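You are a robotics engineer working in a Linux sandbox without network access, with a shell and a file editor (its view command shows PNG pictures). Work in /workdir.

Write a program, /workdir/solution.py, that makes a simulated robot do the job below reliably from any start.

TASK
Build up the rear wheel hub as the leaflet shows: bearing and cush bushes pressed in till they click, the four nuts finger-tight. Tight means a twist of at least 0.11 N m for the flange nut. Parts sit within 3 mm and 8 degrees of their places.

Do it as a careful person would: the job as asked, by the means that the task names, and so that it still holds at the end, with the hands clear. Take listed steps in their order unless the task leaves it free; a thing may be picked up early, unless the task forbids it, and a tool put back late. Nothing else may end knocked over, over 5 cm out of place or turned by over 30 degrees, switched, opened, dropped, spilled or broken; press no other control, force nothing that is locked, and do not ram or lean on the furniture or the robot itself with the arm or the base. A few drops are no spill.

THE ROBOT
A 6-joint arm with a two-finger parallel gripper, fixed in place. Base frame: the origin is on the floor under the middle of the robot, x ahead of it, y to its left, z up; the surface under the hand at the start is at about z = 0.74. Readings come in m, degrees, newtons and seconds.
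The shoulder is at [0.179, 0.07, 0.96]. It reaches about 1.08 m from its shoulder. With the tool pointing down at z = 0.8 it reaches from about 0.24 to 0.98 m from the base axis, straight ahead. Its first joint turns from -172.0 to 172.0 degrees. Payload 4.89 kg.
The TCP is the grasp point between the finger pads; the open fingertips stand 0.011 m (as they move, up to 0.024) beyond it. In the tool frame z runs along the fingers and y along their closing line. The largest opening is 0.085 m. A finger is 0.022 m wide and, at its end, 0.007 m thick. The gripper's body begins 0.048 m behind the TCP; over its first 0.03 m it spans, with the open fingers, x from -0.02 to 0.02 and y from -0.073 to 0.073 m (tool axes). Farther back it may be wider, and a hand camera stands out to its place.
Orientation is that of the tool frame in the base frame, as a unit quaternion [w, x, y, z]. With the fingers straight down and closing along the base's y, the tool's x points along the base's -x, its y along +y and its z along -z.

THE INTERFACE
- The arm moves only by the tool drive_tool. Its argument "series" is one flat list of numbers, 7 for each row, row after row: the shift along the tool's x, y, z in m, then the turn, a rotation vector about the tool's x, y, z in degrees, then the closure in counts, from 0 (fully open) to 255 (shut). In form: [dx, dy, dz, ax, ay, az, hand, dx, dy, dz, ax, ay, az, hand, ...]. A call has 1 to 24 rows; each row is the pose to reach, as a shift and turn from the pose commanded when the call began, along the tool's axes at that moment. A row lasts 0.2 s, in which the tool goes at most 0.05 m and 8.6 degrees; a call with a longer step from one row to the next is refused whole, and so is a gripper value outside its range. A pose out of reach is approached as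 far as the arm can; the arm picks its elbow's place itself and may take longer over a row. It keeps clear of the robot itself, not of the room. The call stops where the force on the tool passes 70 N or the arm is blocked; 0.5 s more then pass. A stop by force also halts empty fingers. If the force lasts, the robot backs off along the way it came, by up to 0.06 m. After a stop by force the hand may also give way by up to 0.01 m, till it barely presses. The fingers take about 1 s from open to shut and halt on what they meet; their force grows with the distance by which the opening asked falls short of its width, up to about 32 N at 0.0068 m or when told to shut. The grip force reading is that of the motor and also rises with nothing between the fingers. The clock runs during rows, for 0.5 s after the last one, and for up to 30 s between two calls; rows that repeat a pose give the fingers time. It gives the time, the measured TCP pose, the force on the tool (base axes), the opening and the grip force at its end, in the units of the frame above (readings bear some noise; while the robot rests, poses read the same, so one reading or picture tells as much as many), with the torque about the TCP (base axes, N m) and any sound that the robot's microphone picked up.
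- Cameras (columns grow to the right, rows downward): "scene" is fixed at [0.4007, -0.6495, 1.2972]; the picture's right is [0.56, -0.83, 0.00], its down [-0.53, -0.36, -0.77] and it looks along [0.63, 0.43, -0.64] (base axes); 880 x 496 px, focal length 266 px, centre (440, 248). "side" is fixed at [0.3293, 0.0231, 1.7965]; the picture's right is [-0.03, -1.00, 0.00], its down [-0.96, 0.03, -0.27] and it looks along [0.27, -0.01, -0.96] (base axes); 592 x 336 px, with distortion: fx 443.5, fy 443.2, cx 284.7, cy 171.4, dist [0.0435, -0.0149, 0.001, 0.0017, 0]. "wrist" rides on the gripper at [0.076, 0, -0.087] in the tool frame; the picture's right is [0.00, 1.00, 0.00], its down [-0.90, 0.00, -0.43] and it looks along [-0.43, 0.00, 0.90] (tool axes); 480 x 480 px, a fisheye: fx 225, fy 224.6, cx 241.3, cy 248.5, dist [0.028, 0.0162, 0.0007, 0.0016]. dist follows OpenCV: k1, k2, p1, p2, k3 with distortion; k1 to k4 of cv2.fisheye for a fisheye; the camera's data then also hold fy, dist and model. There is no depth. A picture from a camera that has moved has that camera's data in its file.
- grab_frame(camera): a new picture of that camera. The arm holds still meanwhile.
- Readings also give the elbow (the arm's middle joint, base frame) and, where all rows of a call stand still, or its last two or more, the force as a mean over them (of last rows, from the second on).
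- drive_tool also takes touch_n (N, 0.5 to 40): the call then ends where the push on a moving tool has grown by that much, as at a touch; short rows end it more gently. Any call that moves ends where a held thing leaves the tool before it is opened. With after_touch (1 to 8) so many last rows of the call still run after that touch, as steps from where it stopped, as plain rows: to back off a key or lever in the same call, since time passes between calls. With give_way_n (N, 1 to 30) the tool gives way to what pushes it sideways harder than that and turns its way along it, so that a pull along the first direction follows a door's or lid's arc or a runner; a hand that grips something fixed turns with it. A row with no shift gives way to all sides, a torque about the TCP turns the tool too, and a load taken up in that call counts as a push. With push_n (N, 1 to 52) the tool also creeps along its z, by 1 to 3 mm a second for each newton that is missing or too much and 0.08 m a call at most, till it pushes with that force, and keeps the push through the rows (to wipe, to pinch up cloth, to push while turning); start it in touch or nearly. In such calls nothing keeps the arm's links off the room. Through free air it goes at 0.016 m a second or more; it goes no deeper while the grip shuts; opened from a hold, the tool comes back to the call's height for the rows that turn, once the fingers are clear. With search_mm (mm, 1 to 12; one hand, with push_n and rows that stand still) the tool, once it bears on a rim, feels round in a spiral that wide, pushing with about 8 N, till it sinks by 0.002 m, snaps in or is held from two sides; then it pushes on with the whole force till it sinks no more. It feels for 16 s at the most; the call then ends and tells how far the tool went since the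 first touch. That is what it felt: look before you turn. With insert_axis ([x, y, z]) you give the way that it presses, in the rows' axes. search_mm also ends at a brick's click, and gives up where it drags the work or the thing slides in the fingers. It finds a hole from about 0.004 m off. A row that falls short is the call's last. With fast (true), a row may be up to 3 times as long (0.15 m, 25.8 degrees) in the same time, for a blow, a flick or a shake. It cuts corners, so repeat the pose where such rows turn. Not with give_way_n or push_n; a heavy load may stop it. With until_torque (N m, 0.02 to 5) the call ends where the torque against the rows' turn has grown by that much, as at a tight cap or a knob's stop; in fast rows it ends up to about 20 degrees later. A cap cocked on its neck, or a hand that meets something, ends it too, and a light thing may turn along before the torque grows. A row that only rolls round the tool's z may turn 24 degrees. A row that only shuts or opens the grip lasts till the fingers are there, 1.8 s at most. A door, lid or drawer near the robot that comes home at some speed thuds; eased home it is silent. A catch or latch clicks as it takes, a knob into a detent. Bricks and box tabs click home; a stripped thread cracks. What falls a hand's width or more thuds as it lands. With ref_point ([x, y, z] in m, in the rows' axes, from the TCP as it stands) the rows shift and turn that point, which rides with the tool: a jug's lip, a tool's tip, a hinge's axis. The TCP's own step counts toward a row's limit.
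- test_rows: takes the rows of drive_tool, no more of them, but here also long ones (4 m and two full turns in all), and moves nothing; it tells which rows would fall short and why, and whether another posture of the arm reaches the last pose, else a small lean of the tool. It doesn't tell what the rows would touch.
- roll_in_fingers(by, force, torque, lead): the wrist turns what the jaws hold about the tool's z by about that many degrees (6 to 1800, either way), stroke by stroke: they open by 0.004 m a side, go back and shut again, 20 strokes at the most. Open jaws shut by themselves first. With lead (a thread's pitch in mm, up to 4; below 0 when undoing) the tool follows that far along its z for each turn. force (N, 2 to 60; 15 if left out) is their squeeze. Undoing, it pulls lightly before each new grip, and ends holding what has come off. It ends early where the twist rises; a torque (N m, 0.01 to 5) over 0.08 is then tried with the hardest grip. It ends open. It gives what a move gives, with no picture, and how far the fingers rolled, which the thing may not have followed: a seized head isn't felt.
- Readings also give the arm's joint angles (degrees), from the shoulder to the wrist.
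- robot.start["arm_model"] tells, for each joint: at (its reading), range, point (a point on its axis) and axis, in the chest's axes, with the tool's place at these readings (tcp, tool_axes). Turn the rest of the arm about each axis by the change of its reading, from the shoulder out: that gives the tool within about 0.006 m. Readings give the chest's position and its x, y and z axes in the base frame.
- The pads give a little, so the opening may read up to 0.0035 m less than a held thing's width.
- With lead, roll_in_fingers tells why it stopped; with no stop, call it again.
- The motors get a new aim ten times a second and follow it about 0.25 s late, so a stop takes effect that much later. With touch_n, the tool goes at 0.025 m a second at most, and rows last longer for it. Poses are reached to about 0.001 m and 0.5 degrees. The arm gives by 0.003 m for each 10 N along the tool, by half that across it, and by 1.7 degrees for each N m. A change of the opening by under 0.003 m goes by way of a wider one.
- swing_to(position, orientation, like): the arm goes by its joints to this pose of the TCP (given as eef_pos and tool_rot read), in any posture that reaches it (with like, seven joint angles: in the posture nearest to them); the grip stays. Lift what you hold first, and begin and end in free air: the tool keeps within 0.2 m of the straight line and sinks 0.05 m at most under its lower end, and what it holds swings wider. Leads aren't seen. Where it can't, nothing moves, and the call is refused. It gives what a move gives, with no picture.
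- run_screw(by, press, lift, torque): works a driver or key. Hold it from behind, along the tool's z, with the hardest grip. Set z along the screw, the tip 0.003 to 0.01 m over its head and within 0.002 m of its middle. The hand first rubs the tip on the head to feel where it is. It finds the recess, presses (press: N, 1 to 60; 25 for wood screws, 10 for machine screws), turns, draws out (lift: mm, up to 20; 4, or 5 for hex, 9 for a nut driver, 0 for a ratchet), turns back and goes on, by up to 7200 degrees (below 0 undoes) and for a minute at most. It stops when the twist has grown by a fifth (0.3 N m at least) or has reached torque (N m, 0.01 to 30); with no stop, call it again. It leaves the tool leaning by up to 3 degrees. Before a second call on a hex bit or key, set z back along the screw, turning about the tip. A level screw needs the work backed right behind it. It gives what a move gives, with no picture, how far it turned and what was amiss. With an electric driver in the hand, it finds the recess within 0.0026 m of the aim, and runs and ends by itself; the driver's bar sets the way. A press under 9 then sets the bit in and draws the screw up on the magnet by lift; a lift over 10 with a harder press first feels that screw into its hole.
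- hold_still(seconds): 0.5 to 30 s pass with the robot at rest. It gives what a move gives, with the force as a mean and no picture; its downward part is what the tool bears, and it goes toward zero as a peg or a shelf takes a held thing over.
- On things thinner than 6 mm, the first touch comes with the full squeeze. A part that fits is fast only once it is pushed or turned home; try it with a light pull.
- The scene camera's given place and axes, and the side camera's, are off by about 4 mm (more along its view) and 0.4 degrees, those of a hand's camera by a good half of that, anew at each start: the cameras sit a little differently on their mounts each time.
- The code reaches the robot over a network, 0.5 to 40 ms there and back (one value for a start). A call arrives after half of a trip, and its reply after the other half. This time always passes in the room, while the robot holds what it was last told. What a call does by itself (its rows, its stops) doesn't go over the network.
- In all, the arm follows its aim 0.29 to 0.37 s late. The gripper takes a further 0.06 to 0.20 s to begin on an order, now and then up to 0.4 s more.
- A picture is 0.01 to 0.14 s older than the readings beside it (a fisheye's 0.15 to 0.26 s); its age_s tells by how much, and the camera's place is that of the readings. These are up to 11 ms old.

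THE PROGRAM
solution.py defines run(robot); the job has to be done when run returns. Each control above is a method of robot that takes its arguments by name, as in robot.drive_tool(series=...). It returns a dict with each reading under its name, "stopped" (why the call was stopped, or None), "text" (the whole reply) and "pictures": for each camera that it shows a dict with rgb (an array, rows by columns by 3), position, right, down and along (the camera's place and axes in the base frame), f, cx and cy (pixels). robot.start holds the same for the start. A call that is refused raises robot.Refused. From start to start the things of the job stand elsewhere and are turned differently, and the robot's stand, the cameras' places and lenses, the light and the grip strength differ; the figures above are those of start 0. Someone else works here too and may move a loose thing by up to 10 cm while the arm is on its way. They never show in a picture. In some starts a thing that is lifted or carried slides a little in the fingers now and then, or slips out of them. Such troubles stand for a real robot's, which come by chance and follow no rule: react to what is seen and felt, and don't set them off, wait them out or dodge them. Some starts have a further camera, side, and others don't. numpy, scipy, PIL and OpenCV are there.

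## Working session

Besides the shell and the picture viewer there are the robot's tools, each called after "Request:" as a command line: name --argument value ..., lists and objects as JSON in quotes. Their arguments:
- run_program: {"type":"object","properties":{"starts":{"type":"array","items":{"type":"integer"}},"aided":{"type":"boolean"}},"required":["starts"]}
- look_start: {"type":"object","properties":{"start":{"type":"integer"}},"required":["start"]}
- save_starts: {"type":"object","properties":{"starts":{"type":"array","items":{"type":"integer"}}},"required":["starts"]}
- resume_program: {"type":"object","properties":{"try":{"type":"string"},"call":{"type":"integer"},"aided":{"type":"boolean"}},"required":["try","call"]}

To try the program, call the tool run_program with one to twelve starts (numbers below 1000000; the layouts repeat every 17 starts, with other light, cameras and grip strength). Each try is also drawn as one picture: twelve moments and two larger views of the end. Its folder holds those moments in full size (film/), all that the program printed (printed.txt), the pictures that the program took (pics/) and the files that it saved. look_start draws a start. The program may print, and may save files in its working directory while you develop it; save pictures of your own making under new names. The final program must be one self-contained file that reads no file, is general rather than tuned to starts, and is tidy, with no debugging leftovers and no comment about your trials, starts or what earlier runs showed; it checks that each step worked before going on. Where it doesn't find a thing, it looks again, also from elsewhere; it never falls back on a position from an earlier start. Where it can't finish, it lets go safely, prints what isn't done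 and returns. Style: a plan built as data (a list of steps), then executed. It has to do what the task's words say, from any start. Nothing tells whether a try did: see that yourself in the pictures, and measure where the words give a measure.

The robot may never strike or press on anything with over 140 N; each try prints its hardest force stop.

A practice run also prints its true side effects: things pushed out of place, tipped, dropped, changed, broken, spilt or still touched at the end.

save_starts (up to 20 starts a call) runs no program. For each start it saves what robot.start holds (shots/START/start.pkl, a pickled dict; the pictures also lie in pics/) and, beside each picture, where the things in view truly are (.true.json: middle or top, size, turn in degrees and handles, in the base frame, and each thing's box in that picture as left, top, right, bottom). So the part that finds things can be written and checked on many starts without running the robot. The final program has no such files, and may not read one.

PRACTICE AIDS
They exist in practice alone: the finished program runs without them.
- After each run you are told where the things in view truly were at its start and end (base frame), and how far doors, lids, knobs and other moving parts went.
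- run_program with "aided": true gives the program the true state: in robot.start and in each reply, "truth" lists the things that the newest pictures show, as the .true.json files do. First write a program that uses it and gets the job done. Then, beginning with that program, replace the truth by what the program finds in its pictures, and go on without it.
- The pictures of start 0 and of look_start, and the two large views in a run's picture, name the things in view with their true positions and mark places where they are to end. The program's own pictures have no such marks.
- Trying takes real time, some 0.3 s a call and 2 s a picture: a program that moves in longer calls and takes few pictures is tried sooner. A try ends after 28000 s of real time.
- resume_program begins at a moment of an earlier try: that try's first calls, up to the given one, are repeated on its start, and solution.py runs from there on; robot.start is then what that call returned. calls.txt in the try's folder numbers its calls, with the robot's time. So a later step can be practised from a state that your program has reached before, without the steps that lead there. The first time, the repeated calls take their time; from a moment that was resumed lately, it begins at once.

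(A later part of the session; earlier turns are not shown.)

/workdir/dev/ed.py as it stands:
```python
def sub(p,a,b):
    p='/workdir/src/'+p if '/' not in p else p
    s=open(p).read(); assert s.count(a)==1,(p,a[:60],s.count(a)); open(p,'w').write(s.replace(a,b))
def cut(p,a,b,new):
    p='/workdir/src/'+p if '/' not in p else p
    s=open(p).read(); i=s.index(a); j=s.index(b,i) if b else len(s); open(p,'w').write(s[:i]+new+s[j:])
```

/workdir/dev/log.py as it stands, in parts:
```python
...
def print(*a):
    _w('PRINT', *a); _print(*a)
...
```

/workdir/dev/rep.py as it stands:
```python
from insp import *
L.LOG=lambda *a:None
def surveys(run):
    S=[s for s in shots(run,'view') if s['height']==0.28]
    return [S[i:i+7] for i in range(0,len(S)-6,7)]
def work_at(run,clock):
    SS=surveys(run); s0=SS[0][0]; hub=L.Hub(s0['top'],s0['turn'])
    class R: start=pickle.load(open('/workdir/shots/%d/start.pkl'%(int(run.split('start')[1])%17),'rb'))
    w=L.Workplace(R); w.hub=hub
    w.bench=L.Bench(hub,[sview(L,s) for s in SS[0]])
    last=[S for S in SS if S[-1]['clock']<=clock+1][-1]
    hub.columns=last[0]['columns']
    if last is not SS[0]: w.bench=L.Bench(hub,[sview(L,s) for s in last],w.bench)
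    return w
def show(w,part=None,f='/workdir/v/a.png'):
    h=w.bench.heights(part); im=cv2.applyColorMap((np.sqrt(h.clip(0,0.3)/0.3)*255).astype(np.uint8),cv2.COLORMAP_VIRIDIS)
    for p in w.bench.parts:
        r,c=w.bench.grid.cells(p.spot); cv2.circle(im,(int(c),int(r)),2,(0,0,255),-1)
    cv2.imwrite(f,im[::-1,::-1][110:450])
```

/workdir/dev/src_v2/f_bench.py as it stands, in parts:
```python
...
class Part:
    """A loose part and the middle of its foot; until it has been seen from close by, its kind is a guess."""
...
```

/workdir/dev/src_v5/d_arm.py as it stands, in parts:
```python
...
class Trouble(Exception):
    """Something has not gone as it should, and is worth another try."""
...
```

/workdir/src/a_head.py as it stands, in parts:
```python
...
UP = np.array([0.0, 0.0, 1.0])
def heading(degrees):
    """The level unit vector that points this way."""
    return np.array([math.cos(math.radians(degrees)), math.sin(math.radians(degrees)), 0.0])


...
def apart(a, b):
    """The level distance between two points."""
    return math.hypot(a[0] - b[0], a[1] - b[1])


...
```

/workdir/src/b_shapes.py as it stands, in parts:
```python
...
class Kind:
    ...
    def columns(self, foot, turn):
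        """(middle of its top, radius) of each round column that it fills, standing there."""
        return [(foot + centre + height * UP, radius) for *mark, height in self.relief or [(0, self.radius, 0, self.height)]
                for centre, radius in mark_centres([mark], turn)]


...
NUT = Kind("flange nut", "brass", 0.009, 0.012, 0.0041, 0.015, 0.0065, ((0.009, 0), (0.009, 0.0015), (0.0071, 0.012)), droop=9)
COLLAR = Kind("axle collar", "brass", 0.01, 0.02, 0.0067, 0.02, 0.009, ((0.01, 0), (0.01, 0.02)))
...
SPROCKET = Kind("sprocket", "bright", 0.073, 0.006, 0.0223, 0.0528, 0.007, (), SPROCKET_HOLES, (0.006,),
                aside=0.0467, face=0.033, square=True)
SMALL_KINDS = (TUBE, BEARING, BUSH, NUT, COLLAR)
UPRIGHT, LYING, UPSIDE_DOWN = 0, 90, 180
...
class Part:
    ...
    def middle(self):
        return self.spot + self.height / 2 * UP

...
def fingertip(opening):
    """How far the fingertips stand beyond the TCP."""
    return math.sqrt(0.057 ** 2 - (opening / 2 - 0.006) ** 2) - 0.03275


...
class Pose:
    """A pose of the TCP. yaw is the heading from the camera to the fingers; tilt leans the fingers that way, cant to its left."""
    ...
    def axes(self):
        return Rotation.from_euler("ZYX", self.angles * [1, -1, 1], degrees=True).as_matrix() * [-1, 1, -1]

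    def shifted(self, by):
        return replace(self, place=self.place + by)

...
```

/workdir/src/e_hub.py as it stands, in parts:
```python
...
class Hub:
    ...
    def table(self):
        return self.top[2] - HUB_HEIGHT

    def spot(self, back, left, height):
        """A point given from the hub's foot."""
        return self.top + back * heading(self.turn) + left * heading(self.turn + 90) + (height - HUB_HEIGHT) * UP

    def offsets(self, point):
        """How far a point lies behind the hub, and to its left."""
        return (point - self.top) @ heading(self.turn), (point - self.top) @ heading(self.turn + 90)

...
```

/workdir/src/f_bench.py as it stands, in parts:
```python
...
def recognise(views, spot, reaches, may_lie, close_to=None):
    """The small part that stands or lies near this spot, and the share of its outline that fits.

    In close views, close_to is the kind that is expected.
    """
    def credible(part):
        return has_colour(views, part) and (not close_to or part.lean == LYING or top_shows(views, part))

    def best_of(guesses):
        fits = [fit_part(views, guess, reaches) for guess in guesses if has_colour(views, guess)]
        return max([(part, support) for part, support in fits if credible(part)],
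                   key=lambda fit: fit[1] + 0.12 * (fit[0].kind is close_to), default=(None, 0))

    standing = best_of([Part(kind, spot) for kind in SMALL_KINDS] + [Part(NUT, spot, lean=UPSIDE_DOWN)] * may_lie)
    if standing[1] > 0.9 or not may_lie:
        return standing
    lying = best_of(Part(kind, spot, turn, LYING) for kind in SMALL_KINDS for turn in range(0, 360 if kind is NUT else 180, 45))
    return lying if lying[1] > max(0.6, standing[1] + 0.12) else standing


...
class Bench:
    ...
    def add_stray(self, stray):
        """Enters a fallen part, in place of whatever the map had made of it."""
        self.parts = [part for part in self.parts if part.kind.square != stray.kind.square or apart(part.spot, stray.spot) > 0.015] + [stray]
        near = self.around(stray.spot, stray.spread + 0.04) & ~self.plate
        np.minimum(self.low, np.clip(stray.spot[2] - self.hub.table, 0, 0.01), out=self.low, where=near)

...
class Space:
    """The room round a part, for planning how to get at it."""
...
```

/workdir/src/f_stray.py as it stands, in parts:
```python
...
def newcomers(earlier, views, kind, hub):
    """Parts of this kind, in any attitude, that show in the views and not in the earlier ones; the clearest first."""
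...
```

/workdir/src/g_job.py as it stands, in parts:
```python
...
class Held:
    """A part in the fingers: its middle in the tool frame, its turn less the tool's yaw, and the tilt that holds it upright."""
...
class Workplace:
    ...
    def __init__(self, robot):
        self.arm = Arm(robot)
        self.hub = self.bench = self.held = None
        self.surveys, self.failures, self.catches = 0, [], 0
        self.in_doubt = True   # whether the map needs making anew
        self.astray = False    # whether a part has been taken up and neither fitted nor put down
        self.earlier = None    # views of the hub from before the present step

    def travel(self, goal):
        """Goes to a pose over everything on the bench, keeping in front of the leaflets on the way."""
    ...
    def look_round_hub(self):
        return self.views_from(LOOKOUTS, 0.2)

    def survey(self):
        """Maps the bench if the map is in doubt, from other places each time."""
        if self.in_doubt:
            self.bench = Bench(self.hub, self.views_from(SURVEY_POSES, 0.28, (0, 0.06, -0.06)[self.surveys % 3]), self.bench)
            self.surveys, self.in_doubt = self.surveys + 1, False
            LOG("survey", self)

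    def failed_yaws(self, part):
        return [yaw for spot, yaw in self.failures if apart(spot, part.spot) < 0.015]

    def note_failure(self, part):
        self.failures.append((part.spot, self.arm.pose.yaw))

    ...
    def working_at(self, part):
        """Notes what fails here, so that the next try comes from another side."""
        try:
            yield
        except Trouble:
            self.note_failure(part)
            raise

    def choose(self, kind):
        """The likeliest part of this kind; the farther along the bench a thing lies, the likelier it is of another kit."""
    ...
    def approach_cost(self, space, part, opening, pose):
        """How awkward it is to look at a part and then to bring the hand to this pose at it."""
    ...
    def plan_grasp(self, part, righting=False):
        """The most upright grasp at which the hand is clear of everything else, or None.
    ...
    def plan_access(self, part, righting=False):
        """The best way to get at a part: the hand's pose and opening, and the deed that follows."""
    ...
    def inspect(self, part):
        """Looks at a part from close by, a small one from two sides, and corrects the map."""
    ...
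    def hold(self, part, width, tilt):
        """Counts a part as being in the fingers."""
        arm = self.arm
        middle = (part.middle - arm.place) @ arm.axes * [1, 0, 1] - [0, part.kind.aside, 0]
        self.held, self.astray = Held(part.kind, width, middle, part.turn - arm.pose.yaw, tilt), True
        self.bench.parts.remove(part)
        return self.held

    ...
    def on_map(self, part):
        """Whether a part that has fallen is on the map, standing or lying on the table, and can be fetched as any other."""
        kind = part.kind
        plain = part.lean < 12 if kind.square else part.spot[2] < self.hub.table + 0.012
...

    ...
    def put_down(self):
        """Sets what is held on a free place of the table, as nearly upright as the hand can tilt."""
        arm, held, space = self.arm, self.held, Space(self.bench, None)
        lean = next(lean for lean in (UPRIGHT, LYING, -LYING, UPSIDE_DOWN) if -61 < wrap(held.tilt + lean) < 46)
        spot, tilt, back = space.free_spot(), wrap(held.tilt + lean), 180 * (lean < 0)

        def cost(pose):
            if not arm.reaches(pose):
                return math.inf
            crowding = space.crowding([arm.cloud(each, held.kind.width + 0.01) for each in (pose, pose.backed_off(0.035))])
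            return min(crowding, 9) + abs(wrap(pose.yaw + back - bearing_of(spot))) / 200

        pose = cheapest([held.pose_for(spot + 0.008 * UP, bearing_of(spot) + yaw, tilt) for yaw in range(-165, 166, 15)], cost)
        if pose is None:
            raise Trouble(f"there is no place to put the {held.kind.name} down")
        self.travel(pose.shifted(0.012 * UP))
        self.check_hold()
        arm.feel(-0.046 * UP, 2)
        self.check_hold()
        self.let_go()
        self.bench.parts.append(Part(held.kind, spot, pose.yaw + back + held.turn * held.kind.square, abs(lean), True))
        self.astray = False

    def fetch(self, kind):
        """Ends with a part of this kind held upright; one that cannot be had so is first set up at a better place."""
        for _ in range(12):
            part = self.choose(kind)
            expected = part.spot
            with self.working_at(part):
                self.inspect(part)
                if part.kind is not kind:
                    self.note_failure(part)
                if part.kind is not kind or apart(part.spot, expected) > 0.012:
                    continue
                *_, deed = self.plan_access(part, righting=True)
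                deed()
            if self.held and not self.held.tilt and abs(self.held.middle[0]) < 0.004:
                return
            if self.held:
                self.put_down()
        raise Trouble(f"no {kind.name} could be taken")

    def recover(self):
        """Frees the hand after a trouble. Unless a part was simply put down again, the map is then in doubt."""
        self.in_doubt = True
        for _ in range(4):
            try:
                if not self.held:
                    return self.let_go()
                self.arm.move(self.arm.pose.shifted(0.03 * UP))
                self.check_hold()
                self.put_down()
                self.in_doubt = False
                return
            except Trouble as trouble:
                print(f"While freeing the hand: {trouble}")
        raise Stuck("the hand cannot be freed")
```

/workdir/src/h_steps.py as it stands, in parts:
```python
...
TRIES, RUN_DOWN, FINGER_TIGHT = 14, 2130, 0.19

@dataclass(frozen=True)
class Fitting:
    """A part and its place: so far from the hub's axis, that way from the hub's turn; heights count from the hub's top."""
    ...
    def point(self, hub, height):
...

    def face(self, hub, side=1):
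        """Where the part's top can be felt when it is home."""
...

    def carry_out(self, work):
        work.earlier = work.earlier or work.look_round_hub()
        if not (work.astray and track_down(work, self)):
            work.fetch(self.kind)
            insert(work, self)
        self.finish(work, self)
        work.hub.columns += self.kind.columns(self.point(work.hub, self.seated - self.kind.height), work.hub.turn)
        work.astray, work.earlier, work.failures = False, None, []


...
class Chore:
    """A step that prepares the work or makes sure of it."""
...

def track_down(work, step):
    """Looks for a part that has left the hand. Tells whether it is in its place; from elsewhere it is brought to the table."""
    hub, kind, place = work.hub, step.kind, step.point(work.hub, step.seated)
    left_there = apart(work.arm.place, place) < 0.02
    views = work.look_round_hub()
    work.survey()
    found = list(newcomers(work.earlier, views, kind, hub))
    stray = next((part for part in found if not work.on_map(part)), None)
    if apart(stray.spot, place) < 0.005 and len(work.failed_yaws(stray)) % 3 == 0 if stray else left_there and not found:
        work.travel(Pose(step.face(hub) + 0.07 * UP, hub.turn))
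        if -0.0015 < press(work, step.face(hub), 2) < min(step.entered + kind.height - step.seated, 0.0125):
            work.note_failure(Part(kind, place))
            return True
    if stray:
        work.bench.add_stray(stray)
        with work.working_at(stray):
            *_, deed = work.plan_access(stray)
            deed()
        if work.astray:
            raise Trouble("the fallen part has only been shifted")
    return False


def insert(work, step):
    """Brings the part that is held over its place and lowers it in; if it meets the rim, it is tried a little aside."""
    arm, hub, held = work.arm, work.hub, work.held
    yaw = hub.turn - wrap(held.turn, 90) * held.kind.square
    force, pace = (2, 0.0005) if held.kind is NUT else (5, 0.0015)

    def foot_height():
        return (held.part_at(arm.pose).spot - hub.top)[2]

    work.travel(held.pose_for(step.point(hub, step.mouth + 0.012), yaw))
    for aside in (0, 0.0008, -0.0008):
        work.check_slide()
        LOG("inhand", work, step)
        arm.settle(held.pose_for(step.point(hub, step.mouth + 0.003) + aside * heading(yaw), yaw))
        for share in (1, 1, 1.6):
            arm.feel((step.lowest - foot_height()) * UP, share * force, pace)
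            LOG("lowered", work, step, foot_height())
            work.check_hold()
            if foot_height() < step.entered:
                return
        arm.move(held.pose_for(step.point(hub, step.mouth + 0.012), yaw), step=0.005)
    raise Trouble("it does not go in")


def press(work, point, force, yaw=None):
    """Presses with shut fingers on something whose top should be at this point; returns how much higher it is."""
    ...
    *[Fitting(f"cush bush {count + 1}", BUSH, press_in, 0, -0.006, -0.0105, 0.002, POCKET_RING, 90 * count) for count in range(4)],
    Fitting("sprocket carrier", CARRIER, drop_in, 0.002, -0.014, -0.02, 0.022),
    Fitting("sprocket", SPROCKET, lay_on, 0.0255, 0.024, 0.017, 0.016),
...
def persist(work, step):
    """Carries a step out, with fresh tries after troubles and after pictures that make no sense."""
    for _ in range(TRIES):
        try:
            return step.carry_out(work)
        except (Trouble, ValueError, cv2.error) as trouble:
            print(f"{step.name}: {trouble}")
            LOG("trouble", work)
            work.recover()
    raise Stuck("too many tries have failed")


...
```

```bash
cd /workdir; cat > dev/t32.py <<'E'
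from rep import *
import math
w=work_at('047_start26',1700)
p=min(w.bench.parts,key=lambda p:math.dist(w.hub.offsets(p.spot),(0.146,0.005)))
p.lean=0
print(w.bench.tall[:,280].nonzero()[0][0]*2-560)
k=p.kind
base=p.spot.copy()
for d in (-0.02,-0.01,-0.004,0,0.004,0.01):
  p.spot=base+d*L.heading(w.hub.turn)
  sp=L.Space(w.bench,p)
  line=p.spot+(k.height-k.depth)*L.UP
  print('d',d)
  for tilt in (-8,-4,0,4,8,12,16,22):
   for off in (-0.005,0,0.005):
    ok=[]
    for yaw in w.hub.turn+np.arange(-180,181,4):
      pose=L.Pose(line,yaw,tilt); pose=pose.shifted(pose.axes@[off-0.011*math.sin(math.radians(tilt)),0,-L.fingertip(k.width)])
      if w.approach_cost(sp,p,k.width+0.014,pose)<math.inf: ok.append(round(yaw))
    if ok: print('  ',tilt,off,ok)
E
cd dev; python3 t32.py 2>&1 | head -70
```

```text
174
d -0.02
   -8 -0.005 [-44, -40, -36, -32, -28, 28, 32, 36, 40, 44]
   -8 0 [-48, -44, -40, -36, -32, -28, -24, -20, -16, -12, -8, -4, 0, 4, 8, 12, 16, 20, 24, 28, 32, 36, 40, 44, 48, 52]
   -8 0.005 [-44, -40, -36, -32, -28, -24, -20, -16, -12, -8, -4, 0, 4, 8, 12, 16, 20, 24, 28, 32, 36, 40, 44, 48]
   -4 -0.005 [-48, 52]
   0 -0.005 [-44]
   0 0.005 [-132]
d -0.01
   -8 0.005 [-136, -40, -36, -32, 32, 36, 40]
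   -4 0 [-40]
   -4 0.005 [-44, -40, 44]
   0 -0.005 [-40]
   0 0 [-44, -40]
   0 0.005 [-44, 48]
   4 -0.005 [-48, -44, -40, 44, 48]
   4 0 [-40]
d -0.004
   -4 0.005 [-36]
   0 0.005 [-40]
   4 0 [-40]
   4 0.005 [-40, 44, 48]
   8 -0.005 [44]
   8 0 [-40, 44]
   12 -0.005 [44]
d 0
   0 0.005 [-36]
   4 0.005 [-40]
   8 0.005 [-40, 44]
d 0.004
   4 0.005 [-36]
   8 0.005 [-40, -36, 40]
   12 0.005 [40]
d 0.01
```

```bash
cd /workdir; grep -A4 " drag Pose" runs/*/log.txt | grep -v survey | cut -c1-250 | head -70
```

```text
runs/029_start96/log.txt:  127 #70 drag Pose(place=array([1.0851, 0.2272, 0.7761]), yaw=132.42402175094523, tilt=-9.519366084383185, cant=-43.16525704933587) [-0.035  -0.0606  0.    ] [ 0.      0.     -0.0032]
runs/029_start96/log.txt-  130 #71 dragged [0.4, 1.7, 2.3]
runs/029_start96/log.txt-  139 #75 inspect bearing -> bearing 0.91 yaw/tilt 6 22 0 at [1.0573 0.1846] turn 0.0 0 | true wheel bearing [0.3, 0.6] -38.0 0
runs/029_start96/log.txt-  153 #81 took bearing opening 0.0369 foot [-5.4, -0.0, 21.7] -30.0 off [0.5, 0.2, -0.5] yaw/tilt -162.1 -30
runs/029_start96/log.txt-  172 #89 inspect bearing -> bearing 0.91 yaw/tilt 14 0 0 at [0.5648 0.1072] turn 0.0 0 | true wheel bearing [-1.2, 0.2] 135.0 0
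--
runs/047_start25/log.txt: 2343 #1083 drag Pose(place=array([ 0.8438, -0.2798,  0.7784]), yaw=72.14325704864035, tilt=-7.630740212430054, cant=-12.952539642222364) [-0.0676 -0.0181  0.    ] [-0.0005  0.0001  0.0003]
runs/047_start25/log.txt- 2346 #1084 dragged [-0.1, 0.3, -0.1]
runs/047_start25/log.txt- 2357 #1089 inspect 2 flange nut -> distance tube 0.0 yaw/tilt 71 0 0 at [ 0.7766 -0.2901] turn 0.0 0 | true flange nut [-57.4, -16.1] -150.0 94
runs/047_start25/log.txt-PRINT flange nut 4: the flange nut is not where it was seen
runs/047_start25/log.txt- 2357 #1089 trouble clicks 4 [('bush', [0.549, -0.526, 0.818], 180), (' nut', [0.834, -0.274, 0.748], 94)]
--
runs/047_start26/log.txt: 1996 #868 drag Pose(place=array([ 0.808 , -0.0653,  0.777 ]), yaw=-124.58109184250138, tilt=9.400607950331846e-16, cant=14.999999999999998) [0.   0.07 0.  ] [ 0.0003 -0.0001 -0.001 ]
runs/047_start26/log.txt- 1999 #869 dragged [0.2, -0.3, 0.6]
runs/047_start26/log.txt- 2014 #875 inspect 2 flange nut -> distance tube 0.0808 yaw/tilt -4 0 0 at [0.8104 0.0037] turn 0.0 0 | true flange nut [3.4, 66.7] 111.0 0
runs/047_start26/log.txt-PRINT flange nut 2: the flange nut is not where it was seen
runs/047_start26/log.txt- 2014 #875 trouble clicks 5 [('bush', [0.697, -0.07, 0.818], 180)]
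--
runs/047_start28/log.txt:  164 #90 drag Pose(place=array([1.0853, 0.2277, 0.7761]), yaw=132.44919490901387, tilt=-9.51936608438316, cant=-43.16525704933587) [-0.035  -0.0606  0.    ] [ 0.0001  0.0001 -0.0033]
runs/047_start28/log.txt-  167 #91 dragged [0.9, 0.8, 3.8]
runs/047_start28/log.txt-  178 #96 inspect 2 bearing -> bearing 0.97 yaw/tilt 14 22 0 at [1.057  0.1868] turn 0.0 0 | true wheel bearing [0.0, 0.8] -37.0 0
runs/047_start28/log.txt-  193 #102 took bearing opening 0.0368 foot [-4.7, -0.0, 23.2] -30.0 off [-0.6, -0.7, 0.4] yaw/tilt -161.98 -30
runs/047_start28/log.txt-  218 #112 inspect 2 bearing -> bearing 0.97 yaw/tilt 15 0 0 at [0.5626 0.1043] turn 0.0 0 | true wheel bearing [-0.4, 0.3] 136.0 0
--
runs/047_start29/log.txt: 1053 #513 drag Pose(place=array([0.8385, 0.0601, 0.8834]), yaw=-85.38661131554099, tilt=7.630740212430059, cant=12.95253964222236) [-0.0181  0.0676  0.    ] [ 0.0008 -0.0006 -0.0053]
runs/047_start29/log.txt- 1056 #514 dragged [-0.2, 0.1, -0.3]
runs/047_start29/log.txt-PRINT sprocket: the fallen part has only been shifted
runs/047_start29/log.txt- 1057 #515 trouble clicks 5 [('tube', [0.81, 0.03, 0.793], 180), ('rier', [0.811, 0.031, 0.836], 5), ('cket', [0.846, 0.075, 0.835], 34), ('bush', [0.773, 0.03, 0.818], 180)]
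runs/047_start29/log.txt-       sprocket 0.19
--
runs/047_start29/log.txt: 1133 #544 drag Pose(place=array([0.8396, 0.0596, 0.8837]), yaw=-85.4241866667778, tilt=7.630740212430059, cant=12.95253964222236) [-0.035   0.0606  0.    ] [-0.      0.0005 -0.0057]
runs/047_start29/log.txt- 1136 #545 dragged [0.1, 0.4, -0.4]
runs/047_start29/log.txt-PRINT sprocket: the fallen part has only been shifted
runs/047_start29/log.txt- 1137 #546 trouble clicks 5 [('tube', [0.81, 0.03, 0.793], 180), ('rier', [0.811, 0.031, 0.836], 5), ('cket', [0.846, 0.075, 0.835], 34), ('bush', [0.773, 0.03, 0.818], 180)]
runs/047_start29/log.txt-       sprocket 0.22
--
runs/047_start29/log.txt: 1212 #575 drag Pose(place=array([0.8386, 0.0602, 0.8834]), yaw=-85.37603642187135, tilt=7.630740212430059, cant=12.95253964222236) [-0.0181  0.0676  0.    ] [-0.0005  0.0005 -0.0054]
runs/047_start29/log.txt- 1215 #576 dragged [-0.6, -0.5, -0.2]
runs/047_start29/log.txt-PRINT sprocket: the fallen part has only been shifted
runs/047_start29/log.txt- 1216 #577 trouble clicks 5 [('tube', [0.81, 0.03, 0.793], 180), ('rier', [0.811, 0.031, 0.836], 5), ('cket', [0.846, 0.075, 0.835], 34), ('bush', [0.773, 0.03, 0.818], 180)]
runs/047_start29/log.txt-       sprocket 0.23
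--
runs/047_start29/log.txt: 1291 #606 drag Pose(place=array([0.8396, 0.0584, 0.8817]), yaw=-85.50330265137706, tilt=7.630740212430059, cant=12.95253964222236) [-0.0181  0.0676  0.    ] [ 0.0007  0.0001 -0.0032]
runs/047_start29/log.txt- 1294 #607 dragged [-0.4, 0.0, -0.4]
runs/047_start29/log.txt-PRINT sprocket: the fallen part has only been shifted
runs/047_start29/log.txt- 1295 #608 trouble clicks 5 [('tube', [0.81, 0.03, 0.793], 180), ('rier', [0.811, 0.031, 0.836], 5), ('cket', [0.846, 0.075, 0.835], 34), ('bush', [0.773, 0.03, 0.818], 180)]
runs/047_start29/log.txt-       sprocket 0.19
--
runs/047_start29/log.txt: 1370 #637 drag Pose(place=array([0.8443, 0.0682, 0.8816]), yaw=-130.45814590902924, tilt=-12.379605396312748, cant=8.537257632140943) [-0.035   0.0606  0.    ] [ 0.0001  0.0003 -0.0024]
runs/047_start29/log.txt- 1373 #638 dragged [0.2, 0.4, 0.3]
runs/047_start29/log.txt-PRINT sprocket: the fallen part has only been shifted
runs/047_start29/log.txt- 1374 #639 trouble clicks 5 [('tube', [0.81, 0.03, 0.793], 180), ('rier', [0.811, 0.031, 0.836], 5), ('cket', [0.846, 0.075, 0.835], 34), ('bush', [0.773, 0.03, 0.818], 180)]
runs/047_start29/log.txt-       sprocket 0.21
--
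runs/047_start29/log.txt: 1454 #669 drag Pose(place=array([0.8397, 0.0724, 0.8805]), yaw=79.42778109981458, tilt=6.460664808925937, cant=-13.566260370965828) [-0.035   0.0606  0.    ] [-0.0001 -0.0007 -0.0021]
runs/047_start29/log.txt- 1457 #670 dragged [-0.1, -0.2, -0.4]
runs/047_start29/log.txt-PRINT sprocket: the fallen part has only been shifted
runs/047_start29/log.txt- 1458 #671 trouble clicks 5 [('tube', [0.81, 0.03, 0.793], 180), ('rier', [0.811, 0.031, 0.836], 5), ('cket', [0.846, 0.075, 0.835], 34), ('bush', [0.773, 0.03, 0.818], 180)]
runs/047_start29/log.txt-       sprocket 0.2
--
runs/047_start29/log.txt: 1537 #701 drag Pose(place=array([0.8391, 0.058 , 0.8835]), yaw=-85.53030392775432, tilt=7.630740212430059, cant=12.95253964222236) [-0.035   0.0606  0.    ] [ 0.0001 -0.0003 -0.0051]
runs/047_start29/log.txt- 1540 #702 dragged [-0.1, 0.0, 0.7]
runs/047_start29/log.txt-PRINT sprocket: the fallen part has only been shifted
runs/047_start29/log.txt- 1541 #703 trouble clicks 5 [('tube', [0.81, 0.03, 0.793], 180), ('rier', [0.811, 0.03, 0.836], 5), ('cket', [0.847, 0.075, 0.835], 33), ('bush', [0.773, 0.03, 0.818], 180)]
runs/047_start29/log.txt-       sprocket 0.21
--
runs/047_start29/log.txt: 1693 #762 drag Pose(place=array([0.841 , 0.06  , 0.8827]), yaw=-85.40558786074611, tilt=7.630740212430059, cant=12.95253964222236) [-0.035   0.0606  0.    ] [-0.0004 -0.0007 -0.0047]
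runs/047_start29/log.txt- 1696 #763 dragged [0.4, -0.4, 0.1]
runs/047_start29/log.txt-PRINT sprocket: the fallen part has only been shifted
runs/047_start29/log.txt- 1697 #764 trouble clicks 5 [('tube', [0.81, 0.03, 0.793], 180), ('rier', [0.811, 0.031, 0.836], 5), ('cket', [0.847, 0.075, 0.834], 34), ('bush', [0.773, 0.03, 0.818], 180)]
```

```bash
cd /workdir; cat > dev/t32.py <<'E'
from rep import *
import math,time
w=work_at('047_start26',1700)
p=min(w.bench.parts,key=lambda p:math.dist(w.hub.offsets(p.spot),(0.146,0.005)))
p.lean=0
k=p.kind
base=p.spot.copy()
for d in (-0.055,-0.04,-0.02,-0.01,0,0.005,0.01,0.015):
  p.spot=base+d*L.heading(w.hub.turn)
  sp=L.Space(w.bench,p)
  line=p.spot+(k.height-k.depth)*L.UP
  t=time.time(); res={}
  for cant in (0,8,-8,15,-15,22,-22):
   for tilt in (-30,-22,-15,-8,0,8,15,22,30):
    for yaw in w.hub.turn+np.arange(-180,181,15):
      pose=L.Pose(line,yaw,tilt,cant); pose=pose.shifted(pose.axes@[0-0.011*math.sin(math.radians(tilt)),0,-L.fingertip(k.width)])
      if w.approach_cost(sp,p,k.width+0.014,pose)<math.inf: res.setdefault(abs(cant),[]).append((round(yaw),tilt,cant))
  print('d',d,round(time.time()-t,1),{c:(len(v),v[:3]) for c,v in res.items()})
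E
cd dev; python3 t32.py 2>&1 | head -70
```

```text
d -0.055 6.0 {}
d -0.04 5.9 {0: (5, [(-30, -22, 0), (-15, -15, 0), (0, -15, 0)]), 8: (10, [(-15, -22, 8), (-30, -15, 8), (-15, -15, 8)])}
d -0.02 6.8 {0: (7, [(-45, -8, 0), (-30, -8, 0), (-15, -8, 0)]), 8: (7, [(-45, -15, 8), (-30, -15, 8), (45, 0, 8)]), 15: (1, [(-30, 0, -15)])}
d -0.01 7.1 {0: (2, [(-45, 0, 0), (45, 0, 0)]), 8: (2, [(-45, -8, 8), (45, -8, -8)])}
d 0 7.2 {8: (2, [(-30, 8, -8), (-30, 15, -8)])}
d 0.005 6.7 {}
d 0.01 7.0 {}
d 0.015 7.2 {}
```

```bash
cd /workdir; cp -r src dev/src_v6; python3 - <<'E'
import sys; sys.path[:0]=['dev','.']
from ed import *
sub('f_bench.py',"""    standing = best_of([Part(kind, spot) for kind in SMALL_KINDS] + [Part(NUT, spot, lean=UPSIDE_DOWN)] * may_lie)""",
"""    standing = best_of([Part(kind, spot) for kind in SMALL_KINDS] + [Part(NUT, spot, lean=UPSIDE_DOWN)] * bool(close_to))""")
E
sed -n '/2343 #1083/,$p' runs/047_start25/log.txt | grep -v "centre\|spun\|twist" | cut -c1-200 | head -30; ls runs | grep -c .; for l in $(seq 0 16); do for d in $(ls -d runs/* | tac); do n=${d##*start}; if [ $((n%17)) = $l ] && [ -f $d/shots.pkl ]; then echo -n "$d "; break; fi; done; done
```

```text
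 2343 #1083 drag Pose(place=array([ 0.8438, -0.2798,  0.7784]), yaw=72.14325704864035, tilt=-7.630740212430054, cant=-12.952539642222364) [-0.0676 -0.0181  0.    ] [-0.0005  0.0001  0.0003]
 2346 #1084 dragged [-0.1, 0.3, -0.1]
 2357 #1089 inspect 2 flange nut -> distance tube 0.0 yaw/tilt 71 0 0 at [ 0.7766 -0.2901] turn 0.0 0 | true flange nut [-57.4, -16.1] -150.0 94
PRINT flange nut 4: the flange nut is not where it was seen
 2357 #1089 trouble clicks 4 [('bush', [0.549, -0.526, 0.818], 180), (' nut', [0.834, -0.274, 0.748], 94)]
       sprocket 0.25
 2383 #1106 survey hub [ 0.5229 -0.5518  0.8282] -45.08 llar ring ring  nut_  nut
 2411 #1110 inspect 2 flange nut -> flange nut 0.75 yaw/tilt -138 0 0 at [ 0.8341 -0.2748] turn 0.0 0 | true flange nut [0.1, -0.8] -150.0 94
 2426 #1117 bore 0.0 true [-0.5, -0.2, -1.8] tilt 91
 2426 #1117 took flange nut opening 0.012 foot [0.3, 0.0, 23.7] 0.0 off [0.6, -0.2, 0.0] yaw/tilt 41.77 0
      FORCED
      DROP flange nut offsets [33.9, -31.3] height 194.5
PRINT flange nut 4: the arm was stopped: forced drop
 2434 #1122 trouble clicks 4 [('bush', [0.549, -0.526, 0.818], 180), (' nut', [0.534, -0.585, 0.852], 103)]
PRINT While freeing the hand: the flange nut has slipped out of the fingers
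       sprocket 0.24
 2473 #1148 survey hub [ 0.5229 -0.5518  0.8282] -45.08 llar ring ring llar_
       newcomer flange nut [30.7, -15.5] 111.9 lean 53 support 0.95 | true flange nut [-0.4, 0.5, 0.1] 103
       newcomer flange nut [-317.6, 181.8] 17.0 lean 67 support 0.0
 2510 #1151 rescue yaw/tilt/cant [-138.    0.    0.] opening 0.034 short [0.3, -1.6, 2.9]
PRINT flange nut 4: the fallen flange nut could not be lifted
 2511 #1152 trouble clicks 4 [('bush', [0.549, -0.526, 0.818], 180), (' nut', [0.534, -0.586, 0.852], 102)]
       sprocket 0.24
 2547 #1177 survey hub [ 0.5229 -0.5518  0.8282] -45.08 llar ring ring bush_
       newcomer flange nut [31.3, -16.1] 112.2 lean 53 support 0.96 | true flange nut [-0.4, 0.7, 0.4] 103
       newcomer flange nut [-304.9, 164.3] 31.0 lean 23 support 0.0
 2589 #1181 rescue yaw/tilt/cant [27.  0.  0.] opening 0.034 short [0.4, 0.0, 0.8]
PRINT flange nut 4: the fallen flange nut could not be lifted
 2591 #1182 trouble clicks 4 [('bush', [0.549, -0.526, 0.818], 180), (' nut', [0.535, -0.587, 0.852], 92)]
       sprocket 0.26
119
runs/046_start17 runs/047_start18 runs/047_start19 runs/047_start20 runs/047_start21 runs/047_start22 runs/047_start23 runs/047_start24 runs/047_start25 runs/047_start26 runs/047_start27 runs/047_start28 runs/047_start29 runs/022_start64 runs/035_start82 runs/037_start100 runs/037_start101 
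```

```bash
cd /workdir; python3 - <<'E'
import sys; sys.path[:0]=['dev','.']
from ed import *
sub('g_job.py',"""        self.astray = False    # whether a part has been taken up and neither fitted nor put down
        self.earlier = None    # views of the hub from before the present step
""","""        self.astray = None     # the kind of a part that has been taken up and neither fitted nor put down
        self.earlier = None    # views of the hub from before the present step

    def begin_step(self):
        self.astray, self.earlier, self.failures = None, None, []
""")
sub('g_job.py',"Held(part.kind, width, middle, part.turn - arm.pose.yaw, tilt), True","Held(part.kind, width, middle, part.turn - arm.pose.yaw, tilt), part.kind")
sub('g_job.py',"""abs(lean), True))
        self.astray = False
""","""abs(lean), True))
        self.astray = None
""")
cut('g_job.py',"    def fetch(self, kind):","    def recover(self):",'''    def get_at(self, part, *kinds):
        """Inspects a part and, if it is of one of these kinds and where the map has it, takes or shifts it."""
        self.earlier = self.earlier or self.look_round_hub()
        expected = part.spot
        with self.working_at(part):
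            self.inspect(part)
            if part.kind not in kinds:
                self.note_failure(part)
            elif apart(part.spot, expected) < 0.012:
                *_, deed = self.plan_access(part, righting=True)
                deed()

    def fetch(self, kind):
        """Ends with a part of this kind held upright; one that cannot be had so is first set up at a better place."""
        for _ in range(12):
            self.get_at(self.choose(kind), kind)
            if self.held and not self.held.tilt and abs(self.held.middle[0]) < 0.004:
                return
            if self.held:
                self.put_down()
        raise Trouble(f"no {kind.name} could be taken")

    def look_for_fallen(self):
        """What has newly come to lie round the hub, and the first of it that cannot be fetched as any other part."""
        views = self.look_round_hub()
        self.survey()
        found = list(newcomers(self.earlier, views, self.astray, self.hub))
        return found, next((part for part in found if not self.on_map(part)), None)

    def bring_back(self, stray):
        """Gets a fallen part onto the open table."""
        self.bench.add_stray(stray)
        with self.working_at(stray):
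            *_, deed = self.plan_access(stray)
            deed()
        if self.astray:
            raise Trouble(f"the fallen {stray.kind.name} has only been shifted")

''')
cut('h_steps.py',"    def carry_out(self, work):","@dataclass(frozen=True)\nclass Chore",'''    def carry_out(self, work):
        if not (work.astray and track_down(work, self)):
            work.fetch(self.kind)
            insert(work, self)
        self.finish(work, self)
        work.hub.columns += self.kind.columns(self.point(work.hub, self.seated - self.kind.height), work.hub.turn)


''')
cut('h_steps.py',"def track_down(work, step):","def insert(work, step):",'''def hemmed_in(work, part):
    """Whether the sprocket, once it is on, would keep the hand from taking a nut or the collar upright."""
    if part.kind not in (NUT, COLLAR) or apart(part.spot, work.hub.top) > 0.2 or len(work.failed_yaws(part)) > 2:
        return False
    work.bench.parts.append(Part(SPROCKET, work.hub.top + 0.018 * UP))
    grasp = work.plan_grasp(part)
    work.bench.parts.pop()
    return not grasp or grasp.tilt != 0


def make_room(work):
    """Moves parts that would be hemmed in to the open table, while the hand can still get at them."""
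    stray = work.astray and work.look_for_fallen()[1]
    if stray:
        work.bring_back(stray)
    work.survey()
    for _ in range(8):
        part = next((part for part in work.bench.parts if hemmed_in(work, part)), None)
        if part:
            work.get_at(part, NUT, COLLAR)
        if work.held:
            work.put_down()


def track_down(work, step):
    """Looks for a part that has left the hand. Tells whether it is in its place; from elsewhere it is brought to the table."""
    hub, kind, place = work.hub, step.kind, step.point(work.hub, step.seated)
    left_there = apart(work.arm.place, place) < 0.02
    found, stray = work.look_for_fallen()
    if apart(stray.spot, place) < 0.005 and len(work.failed_yaws(stray)) % 3 == 0 if stray else left_there and not found:
        work.travel(Pose(step.face(hub) + 0.07 * UP, hub.turn))
        if -0.0015 < press(work, step.face(hub), 2) < min(step.entered + kind.height - step.seated, 0.0125):
            work.note_failure(Part(kind, place))
            return True
    if stray:
        work.bring_back(stray)
    return False


''')
sub('h_steps.py','''    Fitting("sprocket carrier"''','''    Chore("room for the nuts and the collar", make_room),
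    Fitting("sprocket carrier"''')
sub('h_steps.py','''    for _ in range(TRIES):
        try:''','''    work.begin_step()
    for _ in range(TRIES):
        try:''')
E
dev/build.sh; cat > dev/t33.py <<'E'
from rep import *
import math,time
for run in "046_start17 047_start18 047_start19 047_start20 047_start21 047_start22 047_start23 047_start24 047_start25 047_start26 047_start27 047_start28 047_start29".split():
  w=work_at(run,150 if 0 else surveys(run)[0][-1]['clock'])
  t=time.time()
  print(run,[(p.kind.name[-4:],np.round(np.array(w.hub.offsets(p.spot))*1000).tolist(),L.hemmed_in(w,p)) for p in list(w.bench.parts) if p.kind in (L.NUT,L.COLLAR) and L.apart(p.spot,w.hub.top)<0.2],round(time.time()-t,1))
E
cd dev; python3 t33.py
```

```text
1731 solution.py
046_start17 [(' nut', [61.0, -187.0], False), ('llar', [142.0, -10.0], False)] 1.2
047_start18 [(' nut', [-147.0, -25.0], False), (' nut', [47.0, 123.0], False), (' nut', [52.0, 189.0], False), ('llar', [129.0, 21.0], False)] 3.0
047_start19 [('llar', [-60.0, -133.0], False), (' nut', [94.0, 152.0], False), (' nut', [98.0, 99.0], False)] 1.9
047_start20 [(' nut', [-84.0, 113.0], False), (' nut', [100.0, 93.0], False)] 1.2
047_start21 [(' nut', [-123.0, -50.0], False), (' nut', [105.0, -92.0], False)] 1.1
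047_start22 [(' nut', [-161.0, 23.0], False), (' nut', [-97.0, -57.0], True), (' nut', [-33.0, -115.0], True), (' nut', [132.0, 66.0], False)] 6.8
047_start23 [(' nut', [-181.0, 22.0], False), (' nut', [41.0, 139.0], False), ('llar', [122.0, 38.0], False), (' nut', [145.0, 0.0], False)] 3.3
047_start24 [('llar', [128.0, -34.0], False)] 0.4
047_start25 [('llar', [-48.0, -114.0], True), (' nut', [55.0, -95.0], True), (' nut', [125.0, 73.0], False)] 5.6
047_start26 [(' nut', [56.0, 125.0], False), (' nut', [147.0, 6.0], True), ('llar', [148.0, -85.0], False)] 5.1
047_start27 [(' nut', [134.0, 69.0], False), (' nut', [148.0, 18.0], False)] 0.7
047_start28 [(' nut', [-146.0, 24.0], False), ('llar', [11.0, -108.0], True)] 2.1
047_start29 [(' nut', [-160.0, 45.0], False), (' nut', [131.0, 0.0], False), ('llar', [130.0, 86.0], False), (' nut', [139.0, 39.0], False)] 2.6
```

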